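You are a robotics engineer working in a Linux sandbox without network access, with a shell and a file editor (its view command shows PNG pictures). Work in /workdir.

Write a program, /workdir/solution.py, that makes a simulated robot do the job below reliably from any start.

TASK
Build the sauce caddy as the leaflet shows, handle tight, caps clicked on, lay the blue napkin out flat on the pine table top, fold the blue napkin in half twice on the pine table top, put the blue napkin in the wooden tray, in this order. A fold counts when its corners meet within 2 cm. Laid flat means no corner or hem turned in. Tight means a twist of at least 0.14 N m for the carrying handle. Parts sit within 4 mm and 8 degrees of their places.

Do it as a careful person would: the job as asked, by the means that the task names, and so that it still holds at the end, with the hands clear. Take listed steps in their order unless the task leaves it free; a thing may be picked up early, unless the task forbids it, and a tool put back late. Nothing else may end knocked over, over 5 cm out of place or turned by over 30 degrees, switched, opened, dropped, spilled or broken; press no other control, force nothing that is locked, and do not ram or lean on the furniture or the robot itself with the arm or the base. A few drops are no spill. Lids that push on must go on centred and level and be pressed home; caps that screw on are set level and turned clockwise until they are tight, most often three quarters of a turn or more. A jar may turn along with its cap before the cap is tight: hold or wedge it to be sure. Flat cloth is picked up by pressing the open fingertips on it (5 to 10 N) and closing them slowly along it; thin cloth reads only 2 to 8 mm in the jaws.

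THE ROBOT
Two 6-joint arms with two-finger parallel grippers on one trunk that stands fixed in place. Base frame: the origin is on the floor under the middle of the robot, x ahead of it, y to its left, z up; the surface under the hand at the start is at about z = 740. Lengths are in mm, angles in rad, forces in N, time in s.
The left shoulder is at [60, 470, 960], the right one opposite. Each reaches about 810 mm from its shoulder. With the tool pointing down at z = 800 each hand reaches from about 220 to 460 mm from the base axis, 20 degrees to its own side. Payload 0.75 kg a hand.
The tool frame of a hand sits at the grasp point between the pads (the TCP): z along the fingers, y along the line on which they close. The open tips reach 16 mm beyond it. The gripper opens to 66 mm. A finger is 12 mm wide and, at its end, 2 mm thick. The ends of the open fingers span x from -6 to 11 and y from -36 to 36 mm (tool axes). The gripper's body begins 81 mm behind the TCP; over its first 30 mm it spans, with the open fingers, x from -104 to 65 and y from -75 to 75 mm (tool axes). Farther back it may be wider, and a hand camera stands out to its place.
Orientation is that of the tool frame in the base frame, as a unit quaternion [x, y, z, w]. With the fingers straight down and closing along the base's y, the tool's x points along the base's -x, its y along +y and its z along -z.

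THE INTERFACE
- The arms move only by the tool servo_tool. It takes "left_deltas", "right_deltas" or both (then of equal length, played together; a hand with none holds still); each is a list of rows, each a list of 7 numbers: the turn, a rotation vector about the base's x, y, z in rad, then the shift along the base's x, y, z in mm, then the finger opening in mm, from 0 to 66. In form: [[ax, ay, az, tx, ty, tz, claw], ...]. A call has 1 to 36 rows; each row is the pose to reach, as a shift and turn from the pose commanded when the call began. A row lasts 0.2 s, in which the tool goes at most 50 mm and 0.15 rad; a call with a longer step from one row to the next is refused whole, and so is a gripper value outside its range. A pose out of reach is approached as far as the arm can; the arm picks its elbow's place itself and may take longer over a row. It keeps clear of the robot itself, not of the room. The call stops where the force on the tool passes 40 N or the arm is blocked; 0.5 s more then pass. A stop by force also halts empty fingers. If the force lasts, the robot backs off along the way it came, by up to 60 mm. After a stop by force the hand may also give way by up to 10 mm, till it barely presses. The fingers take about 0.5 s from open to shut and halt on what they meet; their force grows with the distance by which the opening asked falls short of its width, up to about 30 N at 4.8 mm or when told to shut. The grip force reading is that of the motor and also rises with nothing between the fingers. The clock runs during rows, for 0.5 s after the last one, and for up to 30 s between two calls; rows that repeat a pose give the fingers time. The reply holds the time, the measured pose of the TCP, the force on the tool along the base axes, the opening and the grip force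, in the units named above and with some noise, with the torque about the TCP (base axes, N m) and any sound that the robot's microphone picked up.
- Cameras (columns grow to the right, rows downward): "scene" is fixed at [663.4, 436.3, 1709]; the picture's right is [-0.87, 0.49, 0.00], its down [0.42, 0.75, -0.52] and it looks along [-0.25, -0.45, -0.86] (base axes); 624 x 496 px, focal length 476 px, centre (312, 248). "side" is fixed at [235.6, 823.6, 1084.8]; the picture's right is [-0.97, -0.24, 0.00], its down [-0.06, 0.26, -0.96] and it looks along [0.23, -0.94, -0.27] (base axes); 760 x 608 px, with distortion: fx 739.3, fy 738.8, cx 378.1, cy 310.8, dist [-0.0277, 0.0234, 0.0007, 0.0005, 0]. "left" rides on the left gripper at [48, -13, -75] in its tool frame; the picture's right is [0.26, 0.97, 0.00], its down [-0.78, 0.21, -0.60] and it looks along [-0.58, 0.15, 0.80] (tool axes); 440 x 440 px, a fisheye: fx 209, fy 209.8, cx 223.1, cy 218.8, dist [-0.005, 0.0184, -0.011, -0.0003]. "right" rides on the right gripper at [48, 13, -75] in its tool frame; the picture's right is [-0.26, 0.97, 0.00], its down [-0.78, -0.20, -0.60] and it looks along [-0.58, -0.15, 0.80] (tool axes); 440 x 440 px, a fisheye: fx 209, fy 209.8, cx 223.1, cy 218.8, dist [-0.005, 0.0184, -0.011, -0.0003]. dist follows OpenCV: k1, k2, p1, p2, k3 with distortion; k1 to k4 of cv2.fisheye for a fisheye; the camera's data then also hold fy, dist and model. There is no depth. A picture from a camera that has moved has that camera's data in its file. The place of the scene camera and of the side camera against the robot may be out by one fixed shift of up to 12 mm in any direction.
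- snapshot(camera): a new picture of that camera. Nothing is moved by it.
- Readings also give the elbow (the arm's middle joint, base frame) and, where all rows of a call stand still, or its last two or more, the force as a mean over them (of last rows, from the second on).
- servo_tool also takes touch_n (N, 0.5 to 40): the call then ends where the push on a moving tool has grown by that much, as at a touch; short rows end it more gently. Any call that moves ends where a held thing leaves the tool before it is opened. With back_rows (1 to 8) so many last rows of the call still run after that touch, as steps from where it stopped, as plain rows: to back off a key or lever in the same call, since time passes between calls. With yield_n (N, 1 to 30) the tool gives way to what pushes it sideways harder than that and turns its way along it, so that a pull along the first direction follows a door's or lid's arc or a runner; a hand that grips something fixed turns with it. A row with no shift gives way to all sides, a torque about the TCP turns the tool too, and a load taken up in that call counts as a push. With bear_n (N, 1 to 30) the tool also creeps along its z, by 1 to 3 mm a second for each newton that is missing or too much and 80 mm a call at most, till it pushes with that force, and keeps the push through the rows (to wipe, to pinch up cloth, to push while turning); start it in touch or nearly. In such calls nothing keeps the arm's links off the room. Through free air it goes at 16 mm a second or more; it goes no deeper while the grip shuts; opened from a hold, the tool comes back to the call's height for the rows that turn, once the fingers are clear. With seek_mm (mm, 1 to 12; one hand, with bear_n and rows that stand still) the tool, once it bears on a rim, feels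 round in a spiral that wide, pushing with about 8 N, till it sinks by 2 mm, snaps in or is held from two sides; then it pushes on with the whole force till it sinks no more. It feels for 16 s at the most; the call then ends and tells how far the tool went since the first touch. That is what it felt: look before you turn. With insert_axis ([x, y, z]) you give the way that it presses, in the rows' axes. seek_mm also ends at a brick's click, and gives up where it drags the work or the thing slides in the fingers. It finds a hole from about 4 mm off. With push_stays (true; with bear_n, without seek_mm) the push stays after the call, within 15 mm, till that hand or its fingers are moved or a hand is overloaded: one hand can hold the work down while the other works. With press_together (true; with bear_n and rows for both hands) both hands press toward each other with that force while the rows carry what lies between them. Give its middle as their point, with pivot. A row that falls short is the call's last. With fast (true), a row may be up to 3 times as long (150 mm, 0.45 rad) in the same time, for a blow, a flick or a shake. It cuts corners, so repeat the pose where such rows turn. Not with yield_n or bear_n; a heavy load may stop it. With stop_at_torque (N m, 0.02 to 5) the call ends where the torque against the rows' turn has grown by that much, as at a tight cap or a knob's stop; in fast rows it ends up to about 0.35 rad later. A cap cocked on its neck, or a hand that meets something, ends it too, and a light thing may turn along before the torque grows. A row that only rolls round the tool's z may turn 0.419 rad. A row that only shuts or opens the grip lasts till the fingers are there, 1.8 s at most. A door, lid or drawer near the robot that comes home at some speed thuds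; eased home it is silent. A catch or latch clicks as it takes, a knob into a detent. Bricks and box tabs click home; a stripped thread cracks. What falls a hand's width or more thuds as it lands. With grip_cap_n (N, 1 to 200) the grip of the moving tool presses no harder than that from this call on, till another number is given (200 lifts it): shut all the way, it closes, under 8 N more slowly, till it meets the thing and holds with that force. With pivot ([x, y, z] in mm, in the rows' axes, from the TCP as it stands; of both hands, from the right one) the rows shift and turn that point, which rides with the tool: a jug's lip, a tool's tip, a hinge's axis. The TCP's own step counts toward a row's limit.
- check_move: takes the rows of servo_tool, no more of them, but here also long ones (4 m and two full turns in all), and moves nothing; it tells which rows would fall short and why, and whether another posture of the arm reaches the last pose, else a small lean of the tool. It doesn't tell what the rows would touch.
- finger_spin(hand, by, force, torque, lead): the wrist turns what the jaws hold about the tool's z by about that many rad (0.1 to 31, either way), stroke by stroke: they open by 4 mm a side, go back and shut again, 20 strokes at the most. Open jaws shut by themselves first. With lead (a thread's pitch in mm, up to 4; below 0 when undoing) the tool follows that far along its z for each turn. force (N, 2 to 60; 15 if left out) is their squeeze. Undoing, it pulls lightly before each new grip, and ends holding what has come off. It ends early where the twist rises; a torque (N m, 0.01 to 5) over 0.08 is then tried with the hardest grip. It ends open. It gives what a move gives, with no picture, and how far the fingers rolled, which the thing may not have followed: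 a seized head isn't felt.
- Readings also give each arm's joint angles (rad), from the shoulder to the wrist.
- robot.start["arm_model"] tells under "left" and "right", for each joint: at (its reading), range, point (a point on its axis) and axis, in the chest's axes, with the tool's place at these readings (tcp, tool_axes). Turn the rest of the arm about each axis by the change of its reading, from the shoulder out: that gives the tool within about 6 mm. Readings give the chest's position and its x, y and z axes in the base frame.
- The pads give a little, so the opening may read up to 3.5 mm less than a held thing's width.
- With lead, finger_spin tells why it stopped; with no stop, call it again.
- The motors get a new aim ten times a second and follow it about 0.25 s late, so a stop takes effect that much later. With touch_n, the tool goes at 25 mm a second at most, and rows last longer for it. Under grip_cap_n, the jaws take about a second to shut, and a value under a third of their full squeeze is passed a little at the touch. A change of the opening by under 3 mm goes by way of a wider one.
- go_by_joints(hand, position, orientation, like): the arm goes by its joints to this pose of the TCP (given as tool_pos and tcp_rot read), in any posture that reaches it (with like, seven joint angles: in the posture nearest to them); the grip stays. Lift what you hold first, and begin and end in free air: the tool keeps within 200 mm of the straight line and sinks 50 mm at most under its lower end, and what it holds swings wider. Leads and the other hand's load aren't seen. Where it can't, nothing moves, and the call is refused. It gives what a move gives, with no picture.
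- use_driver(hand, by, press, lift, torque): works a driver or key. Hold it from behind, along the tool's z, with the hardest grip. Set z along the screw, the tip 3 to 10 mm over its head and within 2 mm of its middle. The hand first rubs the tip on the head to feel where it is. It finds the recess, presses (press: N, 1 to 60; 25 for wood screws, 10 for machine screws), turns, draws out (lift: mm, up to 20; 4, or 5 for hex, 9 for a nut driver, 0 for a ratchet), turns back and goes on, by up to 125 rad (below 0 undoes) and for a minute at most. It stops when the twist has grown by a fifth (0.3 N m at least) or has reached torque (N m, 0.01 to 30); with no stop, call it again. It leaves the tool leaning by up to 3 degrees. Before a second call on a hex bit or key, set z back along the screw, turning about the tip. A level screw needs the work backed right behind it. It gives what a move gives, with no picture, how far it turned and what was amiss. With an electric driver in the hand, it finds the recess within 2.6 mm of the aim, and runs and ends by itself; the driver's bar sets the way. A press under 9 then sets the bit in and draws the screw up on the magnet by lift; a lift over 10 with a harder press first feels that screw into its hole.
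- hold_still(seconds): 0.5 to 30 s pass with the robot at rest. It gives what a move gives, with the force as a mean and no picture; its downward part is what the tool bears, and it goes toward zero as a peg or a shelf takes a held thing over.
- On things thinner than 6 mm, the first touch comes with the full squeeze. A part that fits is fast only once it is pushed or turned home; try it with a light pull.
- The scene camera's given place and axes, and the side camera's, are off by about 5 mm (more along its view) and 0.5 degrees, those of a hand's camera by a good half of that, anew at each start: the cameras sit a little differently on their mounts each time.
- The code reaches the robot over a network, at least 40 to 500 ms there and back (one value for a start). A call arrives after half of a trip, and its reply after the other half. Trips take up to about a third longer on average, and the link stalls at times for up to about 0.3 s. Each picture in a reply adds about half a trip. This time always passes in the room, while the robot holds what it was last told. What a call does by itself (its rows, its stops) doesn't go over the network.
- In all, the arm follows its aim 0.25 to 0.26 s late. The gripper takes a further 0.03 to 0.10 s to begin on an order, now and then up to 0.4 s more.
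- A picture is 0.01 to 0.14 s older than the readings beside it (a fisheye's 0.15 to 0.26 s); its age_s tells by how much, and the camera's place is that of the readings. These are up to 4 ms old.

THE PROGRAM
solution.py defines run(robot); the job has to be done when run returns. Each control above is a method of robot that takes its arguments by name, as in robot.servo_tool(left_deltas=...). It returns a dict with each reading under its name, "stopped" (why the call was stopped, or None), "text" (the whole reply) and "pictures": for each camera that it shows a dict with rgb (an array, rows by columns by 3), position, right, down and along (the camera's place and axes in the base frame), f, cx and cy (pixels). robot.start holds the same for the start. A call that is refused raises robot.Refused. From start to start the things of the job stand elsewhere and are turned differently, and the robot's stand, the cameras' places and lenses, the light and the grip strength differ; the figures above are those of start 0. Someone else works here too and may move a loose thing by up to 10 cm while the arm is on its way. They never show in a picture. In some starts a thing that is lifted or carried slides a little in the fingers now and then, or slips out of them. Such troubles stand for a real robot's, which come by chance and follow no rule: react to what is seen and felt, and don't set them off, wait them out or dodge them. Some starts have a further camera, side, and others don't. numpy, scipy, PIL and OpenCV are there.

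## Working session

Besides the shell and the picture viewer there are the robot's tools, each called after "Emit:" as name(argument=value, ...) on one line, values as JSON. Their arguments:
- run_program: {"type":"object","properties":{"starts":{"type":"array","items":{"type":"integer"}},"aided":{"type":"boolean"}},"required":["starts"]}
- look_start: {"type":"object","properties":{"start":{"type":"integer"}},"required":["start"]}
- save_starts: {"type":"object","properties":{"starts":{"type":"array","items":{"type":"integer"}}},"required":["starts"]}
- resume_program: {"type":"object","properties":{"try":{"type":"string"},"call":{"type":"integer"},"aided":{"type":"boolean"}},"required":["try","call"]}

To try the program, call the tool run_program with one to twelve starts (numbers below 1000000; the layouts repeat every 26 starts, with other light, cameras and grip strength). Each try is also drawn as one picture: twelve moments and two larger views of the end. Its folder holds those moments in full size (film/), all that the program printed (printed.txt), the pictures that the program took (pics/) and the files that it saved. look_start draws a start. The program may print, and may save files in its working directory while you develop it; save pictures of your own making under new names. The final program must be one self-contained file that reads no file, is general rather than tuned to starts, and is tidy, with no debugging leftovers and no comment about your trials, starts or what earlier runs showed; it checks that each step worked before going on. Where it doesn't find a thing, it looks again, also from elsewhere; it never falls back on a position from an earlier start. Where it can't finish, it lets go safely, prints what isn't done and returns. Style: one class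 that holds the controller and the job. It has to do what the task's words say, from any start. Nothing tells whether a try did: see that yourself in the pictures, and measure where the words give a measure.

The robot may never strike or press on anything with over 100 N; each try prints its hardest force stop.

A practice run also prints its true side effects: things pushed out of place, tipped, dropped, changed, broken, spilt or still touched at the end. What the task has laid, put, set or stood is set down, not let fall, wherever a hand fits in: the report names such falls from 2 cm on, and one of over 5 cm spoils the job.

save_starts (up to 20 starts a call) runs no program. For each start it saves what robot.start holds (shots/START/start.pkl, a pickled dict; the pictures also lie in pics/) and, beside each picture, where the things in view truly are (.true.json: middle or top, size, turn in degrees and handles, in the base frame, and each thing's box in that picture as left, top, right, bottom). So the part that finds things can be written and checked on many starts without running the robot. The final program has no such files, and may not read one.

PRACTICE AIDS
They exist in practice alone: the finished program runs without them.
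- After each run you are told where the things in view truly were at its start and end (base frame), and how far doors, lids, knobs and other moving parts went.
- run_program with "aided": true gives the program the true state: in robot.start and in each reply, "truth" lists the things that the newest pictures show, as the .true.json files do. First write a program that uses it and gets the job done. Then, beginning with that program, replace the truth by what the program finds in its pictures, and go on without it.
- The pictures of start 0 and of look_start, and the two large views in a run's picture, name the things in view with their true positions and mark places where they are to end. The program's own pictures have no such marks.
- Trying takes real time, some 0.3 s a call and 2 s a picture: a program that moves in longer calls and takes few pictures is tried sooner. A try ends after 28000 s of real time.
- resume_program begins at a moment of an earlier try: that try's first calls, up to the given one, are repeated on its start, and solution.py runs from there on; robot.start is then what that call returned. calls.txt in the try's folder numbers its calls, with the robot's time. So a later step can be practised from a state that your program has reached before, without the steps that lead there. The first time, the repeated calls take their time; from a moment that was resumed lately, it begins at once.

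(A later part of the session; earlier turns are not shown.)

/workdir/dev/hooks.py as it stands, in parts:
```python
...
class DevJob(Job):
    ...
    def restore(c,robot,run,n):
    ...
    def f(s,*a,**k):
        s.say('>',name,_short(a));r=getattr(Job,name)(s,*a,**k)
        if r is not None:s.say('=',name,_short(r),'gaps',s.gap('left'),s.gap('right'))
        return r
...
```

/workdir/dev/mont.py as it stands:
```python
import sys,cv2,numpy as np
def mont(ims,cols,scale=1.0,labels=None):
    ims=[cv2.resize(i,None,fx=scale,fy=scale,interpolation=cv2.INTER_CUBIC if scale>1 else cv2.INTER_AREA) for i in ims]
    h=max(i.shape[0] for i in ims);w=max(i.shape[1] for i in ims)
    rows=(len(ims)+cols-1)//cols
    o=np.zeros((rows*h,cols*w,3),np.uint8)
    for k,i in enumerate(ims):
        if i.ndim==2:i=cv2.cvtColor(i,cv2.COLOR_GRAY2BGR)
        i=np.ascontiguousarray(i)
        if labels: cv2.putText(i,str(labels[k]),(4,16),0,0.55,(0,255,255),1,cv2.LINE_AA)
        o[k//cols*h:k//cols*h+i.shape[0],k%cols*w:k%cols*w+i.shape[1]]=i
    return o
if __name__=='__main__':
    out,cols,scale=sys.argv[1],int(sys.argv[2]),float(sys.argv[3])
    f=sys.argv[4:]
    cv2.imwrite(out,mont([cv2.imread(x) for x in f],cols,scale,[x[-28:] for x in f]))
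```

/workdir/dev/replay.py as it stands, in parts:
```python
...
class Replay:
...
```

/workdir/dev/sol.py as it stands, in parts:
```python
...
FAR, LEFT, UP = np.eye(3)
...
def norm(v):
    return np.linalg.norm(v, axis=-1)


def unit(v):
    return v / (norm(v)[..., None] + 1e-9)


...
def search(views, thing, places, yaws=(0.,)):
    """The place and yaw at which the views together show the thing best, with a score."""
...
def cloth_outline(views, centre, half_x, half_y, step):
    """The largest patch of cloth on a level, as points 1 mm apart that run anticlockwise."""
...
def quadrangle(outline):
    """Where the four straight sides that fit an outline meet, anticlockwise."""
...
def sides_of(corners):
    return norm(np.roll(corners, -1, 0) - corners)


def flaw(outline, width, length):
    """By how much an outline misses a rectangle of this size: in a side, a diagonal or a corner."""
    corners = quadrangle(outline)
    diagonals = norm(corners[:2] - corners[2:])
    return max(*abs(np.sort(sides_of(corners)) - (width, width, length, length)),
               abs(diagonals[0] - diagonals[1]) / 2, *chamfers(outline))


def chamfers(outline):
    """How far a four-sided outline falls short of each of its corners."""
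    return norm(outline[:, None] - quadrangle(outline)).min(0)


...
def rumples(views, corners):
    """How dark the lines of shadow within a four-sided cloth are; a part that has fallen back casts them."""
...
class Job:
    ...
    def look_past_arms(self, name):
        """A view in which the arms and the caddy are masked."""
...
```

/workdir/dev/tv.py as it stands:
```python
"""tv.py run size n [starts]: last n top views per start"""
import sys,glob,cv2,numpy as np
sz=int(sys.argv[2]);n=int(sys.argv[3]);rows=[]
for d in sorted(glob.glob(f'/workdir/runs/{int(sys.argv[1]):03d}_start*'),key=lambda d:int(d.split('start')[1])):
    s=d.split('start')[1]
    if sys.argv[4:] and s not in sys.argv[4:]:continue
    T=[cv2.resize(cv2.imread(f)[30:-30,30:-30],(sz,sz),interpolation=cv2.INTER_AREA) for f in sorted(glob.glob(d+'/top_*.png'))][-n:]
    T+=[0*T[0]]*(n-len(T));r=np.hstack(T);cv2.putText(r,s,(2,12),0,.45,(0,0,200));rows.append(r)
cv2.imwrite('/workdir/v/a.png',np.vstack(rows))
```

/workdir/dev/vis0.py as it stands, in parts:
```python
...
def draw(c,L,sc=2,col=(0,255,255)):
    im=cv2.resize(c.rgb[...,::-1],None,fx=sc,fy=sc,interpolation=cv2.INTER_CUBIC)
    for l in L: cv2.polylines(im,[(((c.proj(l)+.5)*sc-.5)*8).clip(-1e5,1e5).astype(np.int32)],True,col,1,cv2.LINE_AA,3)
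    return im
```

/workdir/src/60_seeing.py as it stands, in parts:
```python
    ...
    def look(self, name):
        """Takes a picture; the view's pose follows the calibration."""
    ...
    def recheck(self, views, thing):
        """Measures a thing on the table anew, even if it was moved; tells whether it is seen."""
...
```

```bash
cd /workdir/dev; cat > f3.py <<'E'
import sys,glob,re,numpy as np
np.set_printoptions(linewidth=200)
for r in sys.argv[1:]:
  for d in sorted(glob.glob(f'/workdir/runs/{int(r):03d}_start*')):
    on=False;last=None
    for l in open(d+'/log.txt'):
        m=re.search(r'(?:NAP|HANG) (\w+) (\[\[.*?\]\])',l)
        if 'STEP' in l:
            on='tray' in l
            if on:
                C=last;o=np.argsort(C[:,2]);print(d[14:],'before',[(tuple((c[:2]-C[o[0],:2]).astype(int).tolist()),int(c[2]-740)) for c in C[o]],C[o[0]]);u=None
        if m:
            last=C=np.array(eval(m[2]),float)
            if on:
                t=re.search(r'tips \[.*?\] \[(.*?)\]',l)
                if t and m[1] in('held','rim','mid','down'):
                    tip=np.array(t[1].split(),float);u=(tip-C.mean(0))[:2];L=np.linalg.norm(u);u/=L
                if u is not None:
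                    R=np.array([u,[-u[1],u[0]]])
                    print('   %-5s'%m[1],'dir %4.0f len %3.0f'%(np.degrees(np.arctan2(u[1],u[0])),L),' '.join('(%3.0f,%3.0f,z%2.0f)'%(*(R@(c[:2]-C[o[0],:2])),c[2]-740) for c in C[o]))
        if 'take_by_tip' in l:on=False
E
python3 f3.py 94 96 97; python3 tv.py 97 300 14 66 78 65
```

```text
094_start27 before [((0, 0), 1), ((-13, 2), 2), ((-17, -16), 4), ((-12, -4), 5)] [281. 155. 741.]
   held  dir  -52 len 161 (  0,  0,z 1) ( -7, -9,z 2) (  4,-24,z 4) ( -1,-12,z 6)
   rim   dir -107 len 146 (  0,  0,z 1) ( -8,-10,z 2) (  5,-23,z 4) (  1,-11,z 6)
   mid   dir -121 len 135 (  0,  0,z25) (  0, -6,z36) ( 16,-20,z36) ( 10,-11,z34)
   down  dir -126 len 171 (  0,  0,z 6) ( -4, -9,z10) ( 11,-24,z11) ( 10,-15,z10)
   laid  dir -126 len 171 (  0,  0,z 6) ( -4, -9,z11) ( 12,-27,z10) ( 13,-16,z10)
   tray  dir -126 len 171 (  0,  0,z 6) ( -4, -9,z11) ( 12,-27,z10) ( 13,-16,z10)
094_start36 before [((0, 0), 1), ((1, 0), 2), ((7, 9), 4), ((26, 12), 8)] [224. 184. 741.]
   held  dir  -54 len 161 (  0,  0,z 1) (  1,  1,z 2) ( -2, 10,z 5) (  7, 28,z 8)
   rim   dir  -84 len 143 (  0,  0,z 1) (  0,  1,z 2) ( -2, 11,z 5) (  8, 29,z 9)
   mid   dir -103 len 131 (  0,  0,z25) (  0,  0,z26) (  3,  3,z32) ( 17, 26,z36)
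   down  dir -105 len 168 (  0,  0,z 6) (  0,  0,z 7) (  1,  5,z13) ( 15, 30,z15)
   laid  dir -105 len 168 (  0,  0,z 6) (  0,  0,z 7) (  1,  5,z13) ( 14, 29,z15)
   tray  dir -105 len 168 (  0,  0,z 6) (  0,  0,z 7) (  1,  5,z13) ( 14, 29,z15)
094_start41 before [((0, 0), 1), ((3, -2), 8), ((15, 12), 8), ((-1, -5), 8)] [205. 140. 741.]
   held  dir  -26 len 158 (  0,  0,z 1) (  2, -0,z 8) (  6, 17,z 8) (  1, -4,z 8)
   rim   dir  -54 len 148 (  0,  0,z 1) (  3, -1,z 8) (  8, 16,z 8) (  1, -5,z 8)
   mid   dir  -48 len 128 (  0,  0,z29) ( 10, -1,z42) ( 13, 14,z36) ( 10, -9,z40)
   down  dir  -64 len 167 (  0,  0,z16) (  4, -4,z16) ( 10,  9,z13) (  5,-13,z15)
   laid  dir  -64 len 167 (  0,  0,z16) (  5, -4,z16) (  9, 10,z13) (  5,-12,z15)
   tray  dir  -64 len 167 (  0,  0,z16) (  5, -4,z16) (  9, 10,z13) (  5,-12,z15)
   view  dir  -64 len 167 (  0,  0,z16) (  5, -4,z16) (  9, 10,z13) (  5,-12,z15)
   view  dir  -64 len 167 (  0,  0,z10) (-124,124,z12) (154,-43,z 1) ( 15, 12,z 1)
094_start48 before [((0, 0), 3), ((-7, -59), 3), ((-10, 10), 8), ((47, -113), 12)] [296. 130. 743.]
   held  dir  -28 len 119 (  0,  0,z 3) ( 29,-52,z 3) (-12,  1,z 8) (107,-68,z10)
   rim   dir  -85 len 113 (  0,  0,z 3) ( 27,-52,z 3) (-14,  3,z 8) ( 97,-68,z21)
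   mid   dir  -99 len 103 (  0,  0,z22) ( 23,-48,z20) ( -9, 10,z29) ( 87,-70,z28)
   down  dir -103 len 134 (  0,  0,z 8) ( 18,-44,z 8) (-22, 11,z13) ( 98,-64,z14)
   laid  dir -103 len 134 (  0,  0,z 8) ( 21,-45,z 8) (-18, 11,z13) ( 98,-65,z15)
   tray  dir -103 len 134 (  0,  0,z 8) ( 21,-45,z 8) (-18, 11,z13) ( 98,-65,z15)
096_start268 before [((0, 0), 1), ((4, 3), 1), ((4, 8), 8), ((1, 6), 9)] [274. 132. 741.]
   held  dir  -38 len 154 (  0,  0,z 1) (  1,  4,z 1) ( -1,  8,z 9) ( -2,  5,z10)
   rim   dir -113 len 136 (  0,  0,z 1) (  0,  4,z 1) ( -1,  8,z 9) ( -1,  5,z 9)
   mid   dir -130 len 129 (  0,  0,z10) ( -3,  4,z 6) ( -1,  7,z15) ( -0,  5,z16)
   down  dir -132 len 157 (  0,  0,z 6) ( -2,  4,z 6) (  1,  8,z15) (  2,  6,z16)
   laid  dir -132 len 157 (  0,  0,z 6) ( -2,  4,z 6) (  0,  7,z15) (  1,  6,z15)
   tray  dir -132 len 157 (  0,  0,z 6) ( -2,  4,z 6) (  0,  7,z15) (  1,  6,z15)
   view  dir -132 len 157 (  0,  0,z 6) ( -2,  4,z 6) (  0,  7,z15) (  1,  6,z15)
097_start57 before [((0, 0), 1), ((-2, 0), 8), ((8, 2), 10), ((4, 0), 12)] [280. 139. 741.]
   held  dir  -44 len 157 (  0,  0,z 1) ( -1, -1,z 8) (  4,  6,z 9) (  2,  2,z11)
   rim   dir  -72 len 146 (  0,  0,z 1) ( -2, -2,z 8) (  4,  7,z10) (  3,  2,z12)
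   mid   dir  -70 len 140 (  0,  0,z24) (  1, -5,z31) (  8,  0,z32) (  7, -5,z32)
   down  dir  -68 len 168 (  0,  0,z 6) ( -0, -3,z12) (  9,  2,z16) (  9, -2,z18)
   laid  dir  -68 len 168 (  0,  0,z 6) ( -0, -3,z12) (  9,  2,z16) (  9, -2,z18)
   tray  dir  -68 len 168 (  0,  0,z 6) ( -0, -3,z12) (  9,  2,z16) (  9, -2,z18)
097_start59 before [((0, 0), 1), ((0, 10), 3), ((10, 3), 8), ((4, 2), 9)] [279. 123. 741.]
   held  dir  -38 len 156 (  0,  0,z 1) ( -6,  7,z 3) (  3, 10,z 7) (  1,  3,z 8)
   rim   dir  -95 len 149 (  0,  0,z 1) ( -6,  7,z 4) (  7, 11,z 7) (  7,  5,z 8)
   mid   dir -120 len 137 (  0,  0,z28) ( -1, 10,z35) (  6,  9,z28) ( 10,  5,z28)
   down  dir -125 len 175 (  0,  0,z 6) ( -3,  6,z10) ( 13, 11,z12) ( 14,  5,z13)
   laid  dir -125 len 175 (  0,  0,z 6) ( -4,  7,z10) ( 14, 12,z11) ( 12,  5,z13)
   tray  dir -125 len 175 (  0,  0,z 6) ( -4,  7,z10) ( 14, 12,z11) ( 12,  5,z13)
097_start63 before [((0, 0), 1), ((-7, -14), 5), ((-2, 2), 12), ((-2, -4), 15)] [241.  83. 741.]
   held  dir  -25 len 158 (  0,  0,z 1) ( -0,-16,z 4) ( -4,  1,z10) ( -2, -5,z13)
   rim   dir -109 len 136 (  0,  0,z 1) (  0,-16,z 5) ( -2,  2,z10) ( -1, -4,z14)
   mid   dir -122 len 123 (  0,  0,z14) (  7,-12,z26) (  3,  5,z26) (  8, -1,z29)
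   down  dir -126 len 158 (  0,  0,z 6) (  3,-16,z12) (  3,  3,z15) (  5, -5,z21)
   laid  dir -126 len 158 (  0,  0,z 6) (  1,-15,z11) (  2,  4,z16) (  3, -5,z20)
   tray  dir -126 len 158 (  0,  0,z 6) (  1,-15,z11) (  2,  4,z16) (  3, -5,z20)
097_start64 before [((0, 0), 1), ((-7, 0), 5), ((1, 2), 5), ((4, -5), 15)] [286. 150. 741.]
   held  dir  -46 len 156 (  0,  0,z 1) ( -3, -6,z 6) ( -1,  1,z 6) (  6, -1,z14)
   rim   dir -102 len 134 (  0,  0,z 1) ( -3, -6,z 6) ( -0,  1,z 5) (  6,  0,z14)
   mid   dir -126 len 122 (  0,  0,z24) ( -3, -8,z32) ( -1,  0,z27) (  5,  1,z31)
   down  dir -132 len 157 (  0,  0,z 6) ( -0, -8,z13) (  0,  0,z13) (  9,  2,z20)
   laid  dir -132 len 157 (  0,  0,z 6) ( -3, -8,z12) ( -1,  1,z12) (  7,  3,z21)
   tray  dir -132 len 157 (  0,  0,z 6) ( -3, -8,z12) ( -1,  1,z12) (  7,  3,z21)
097_start65 before [((0, 0), 5), ((4, -19), 9), ((-5, -2), 11), ((-3, -13), 11)] [277. 142. 745.]
   held  dir  -36 len 161 (  0,  0,z 4) ( 13,-11,z 9) ( -3, -5,z10) (  6,-12,z10)
   rim   dir  -90 len 139 (  0,  0,z 5) ( 16,-11,z 8) ( -2, -4,z12) (  9,-13,z10)
   mid   dir -104 len 119 (  0,  0,z44) ( 14,-15,z34) ( 12, -6,z49) ( 14,-19,z39)
   down  dir -112 len 164 (  0,  0,z13) ( 23,-15,z13) (  4, -6,z21) ( 18,-21,z15)
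   laid  dir -112 len 164 (  0,  0,z13) ( 20,-16,z14) (  2, -6,z21) ( 17,-20,z15)
   tray  dir -112 len 164 (  0,  0,z13) ( 20,-16,z14) (  2, -6,z21) ( 17,-20,z15)
097_start69 before [((0, 0), 1), ((7, -1), 1), ((3, -2), 3), ((4, 0), 9)] [280. 142. 741.]
   held  dir  -42 len 157 (  0,  0,z 1) (  6,  5,z 1) (  4,  1,z 3) (  3,  3,z 9)
   rim   dir  -60 len 140 (  0,  0,z 1) (  5,  5,z 1) (  4,  1,z 2) (  2,  3,z 9)
   mid   dir  -58 len 129 (  0,  0,z38) ( -1, -0,z33) (  3, -1,z36) (  5,  5,z42)
   down  dir  -59 len 165 (  0,  0,z10) (  1,  2,z 6) (  4, -0,z11) (  4,  3,z16)
   laid  dir  -59 len 165 (  0,  0,z10) (  1,  2,z 6) (  4, -0,z11) (  4,  3,z16)
   tray  dir  -59 len 165 (  0,  0,z10) (  1,  2,z 6) (  4, -0,z11) (  4,  3,z16)
097_start73 before [((0, 0), 1), ((-8, 2), 1), ((2, -1), 2), ((2, -10), 17)] [286. 146. 741.]
   held  dir  -47 len 157 (  0,  0,z 1) ( -6, -4,z 1) (  1,  0,z 2) (  8, -3,z17)
   rim   dir -116 len 137 (  0,  0,z 1) ( -6, -4,z 1) (  2, -0,z 2) (  9, -2,z17)
   mid   dir -133 len 134 (  0,  0,z 6) ( -4, -6,z13) (  3, -0,z 7) ( 13, -0,z23)
   down  dir -136 len 167 (  0,  0,z 6) ( -2, -4,z 7) (  2, -1,z 7) ( 16,  2,z23)
   laid  dir -136 len 167 (  0,  0,z 6) ( -3, -3,z 7) (  2,  1,z 7) ( 15,  2,z23)
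   tray  dir -136 len 167 (  0,  0,z 6) ( -3, -3,z 7) (  2,  1,z 7) ( 15,  2,z23)
```

View /workdir/v/a.png

```text
read_image /workdir/v/a.png failed: ret.returncode=1, ret.stderr=b'convert: the picture is 4200x900 pixels; each side may be at most 4096\n'
```

```bash
cd /workdir/dev; grep -n "NAP view" ../runs/097_start66/log.txt | cut -d: -f2 | cut -d' ' -f1 | tr '\n' ' '; python3 - <<'E'
import cv2,glob,numpy as np
rows=[]
for s,lo,n in ((66,367,3),(66,557,3),(78,409,3),(68,576,3),(78,667,3),(65,408,3)):
    fs=[f for f in sorted(glob.glob(f'/workdir/runs/097_start{s}/top_*.png')) if int(f[-8:-4])>lo][:n]
    ims=[cv2.resize(cv2.imread(f),(320,320)) for f in fs];ims+=[0*ims[0]]*(3-len(ims));rows.append(np.hstack(ims))
cv2.imwrite('/workdir/v/a.png',np.vstack([np.hstack(rows[i:i+2]) for i in (0,2,4)]))
E
```

```text
261 283 308 343 355 367 409 432 455 459 486 510 533 545 557 608 631 653 
```

View /workdir/v/a.png

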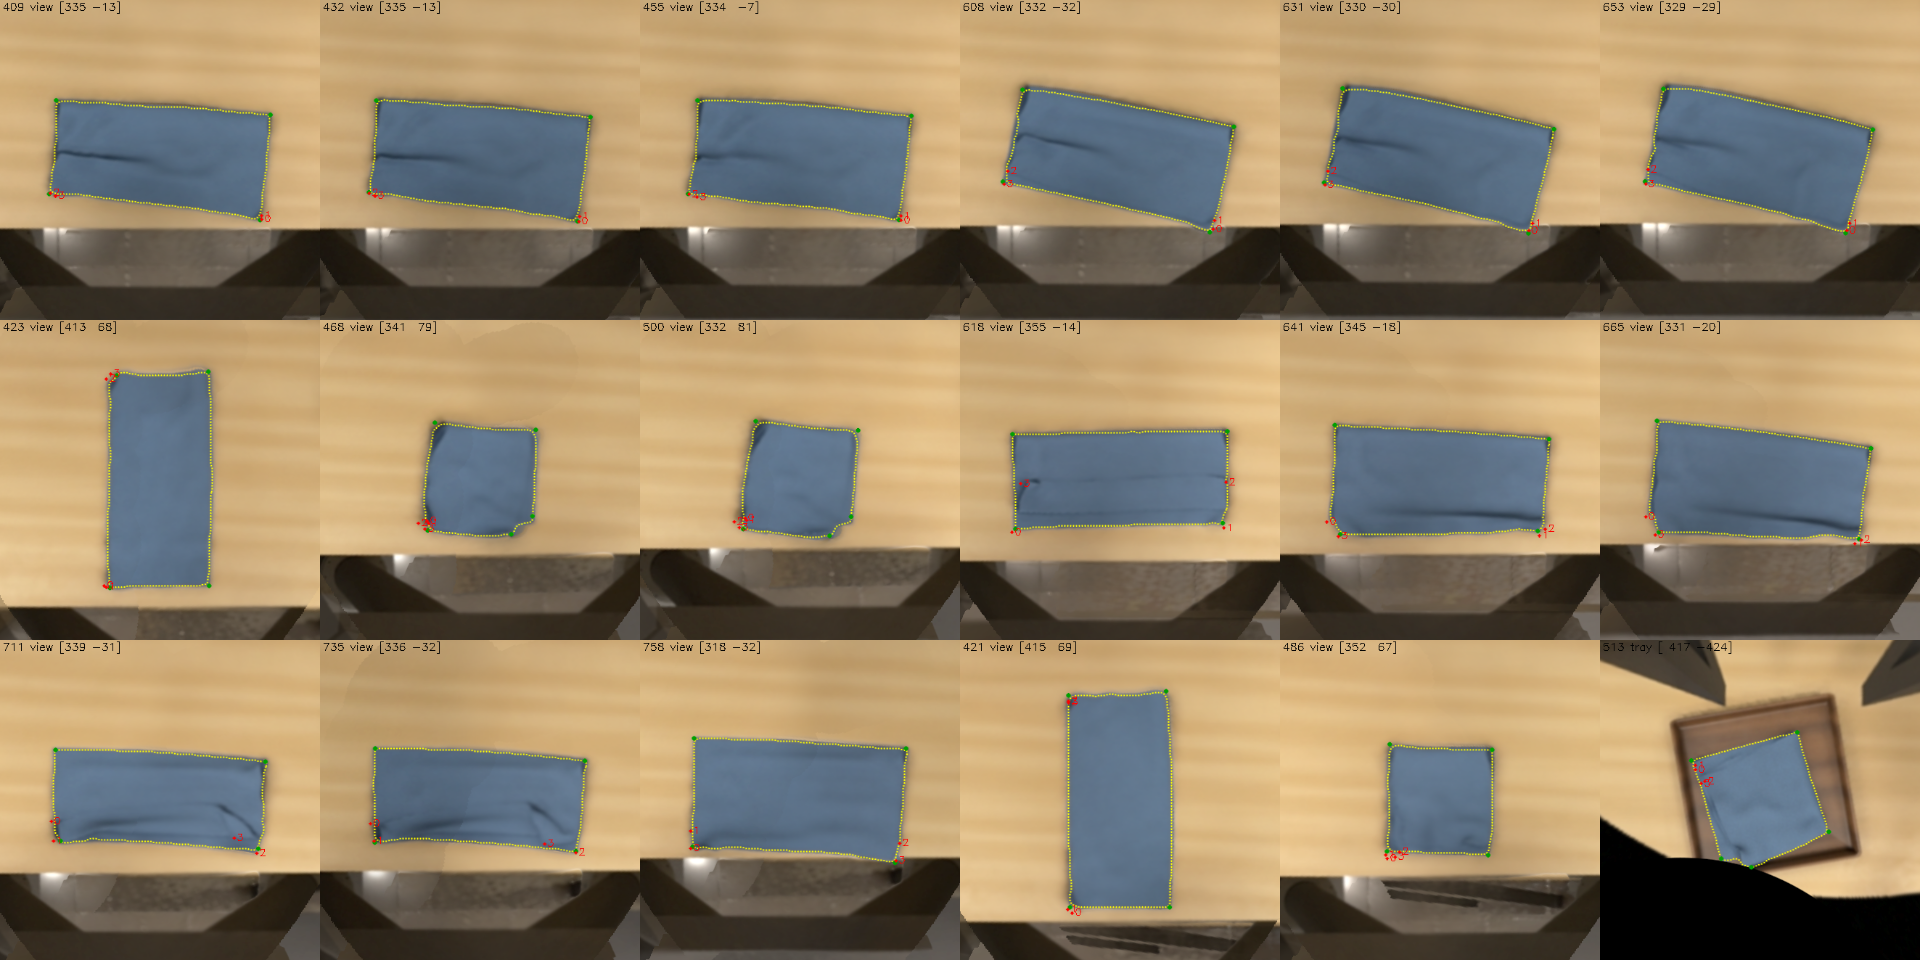

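```bash
cd /workdir/dev; cat > z3.py <<'E'
from replay import *
import re
ims=[]
for d in sorted(glob.glob('/workdir/runs/09[467]_start*')):
    for l in open(d+'/log.txt'):
        if m:=re.search(r'^(\d+) .*NAP tray (\[\[.*?\]\])',l):
            n=int(m[1]);C=np.array(eval(m[2]),float);e=norm((C[:,None]-C)[...,:2]).max()
            r=Replay(d);j=DevJob.restore(r,d[14:],n-2);j.logfile='/dev/null'
            for k in range(n-1):j.reading.update({a:b for a,b in r.L[k][2].items() if a!='pictures'})
            h=r.L[n-1][1]['camera'];vs=[j.look(h),j.look_past_arms('scene')];t=j.things['tray'];j.recheck(vs,t)
            out=[]
            for v,z in ((vs[:1],10),(vs,10),(vs,14)):
                o=cloth_outline(v,t.pos+UP*z,250,250,2);q=quadrangle(o);dg=norm(q[:2]-q[2:])
                out.append('%5.1f s%s d%3.0f c%2.0f'%(flaw(o,145,145),np.sort(sides_of(q)).astype(int),abs(dg[0]-dg[1])/2,chamfers(o).max()))
                if z==10:ims.append(j.draw('t',v,o)[70:370,70:370])
            print(d[14:],h,'e%3.0f'%e,'x %.2f'%(unit(t.pos-vs[0].pos)@vs[0].hand.rot[:,0]),*out,'%.2f'%rumples(vs[:1],q))
ims+=[0*ims[0]]*(-len(ims)%6)
cv2.imwrite('/workdir/v/a.png',np.vstack([np.hstack(ims[i:i+6]) for i in range(0,len(ims),6)]))
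E
python3 z3.py
```

```text
094_start27 right e 30 x -0.02  23.3 s[146 148 152 168] d  0 c21  17.2 s[148 149 152 162] d  2 c14  20.4 s[143 146 150 165] d  0 c20 0.03
094_start36 right e 33 x -0.02  15.5 s[141 142 160 160] d  1 c11  17.3 s[141 144 158 162] d  0 c11  15.0 s[139 142 156 160] d  0 c12 0.13
094_start41 right e 22 x 0.01  19.4 s[134 147 149 152] d  6 c19  18.9 s[134 147 147 153] d  7 c19  18.9 s[132 144 145 150] d  7 c19 0.07
094_start48 right e139 x -0.01  23.0 s[146 147 150 168] d  2 c19  23.2 s[146 148 149 168] d  1 c19  19.9 s[143 146 148 164] d  1 c19 0.10
096_start268 right e  7 x 0.00  10.1 s[140 144 153 154] d  6 c10  15.4 s[135 142 153 156] d 12 c15  16.9 s[138 143 147 152] d  9 c17 0.31
097_start57 right e 11 x 0.02   5.1 s[144 146 146 147] d  0 c 5   5.2 s[146 147 147 147] d  1 c 5   5.0 s[142 144 144 146] d  2 c 5 0.13
097_start59 right e 18 x -0.01  13.3 s[136 149 151 154] d  2 c13  13.2 s[136 148 149 152] d  1 c13  14.1 s[134 145 146 150] d  1 c14 0.07
097_start63 right e 19 x -0.01  12.1 s[140 141 155 157] d  3 c10  12.0 s[140 141 155 156] d  3 c11  10.4 s[138 141 152 153] d  1 c10 0.13
097_start64 right e 14 x -0.02  12.9 s[141 144 148 155] d  1 c13  12.8 s[142 143 150 155] d  2 c13  11.4 s[140 140 148 151] d  3 c11 0.19
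097_start65 right e 26 x -0.01  23.6 s[147 148 153 168] d  4 c24  21.6 s[146 147 151 166] d  4 c20  20.2 s[144 144 149 165] d  4 c19 0.19
097_start69 right e  5 x -0.01   6.3 s[144 144 145 146] d  1 c 6   9.0 s[142 144 145 146] d  0 c 9   8.0 s[140 143 143 145] d  1 c 8 0.04
097_start73 right e 18 x 0.01  10.7 s[143 144 146 155] d  1 c 9  11.9 s[144 144 149 156] d  2 c 9   9.1 s[141 143 144 152] d  1 c 9 0.06
```

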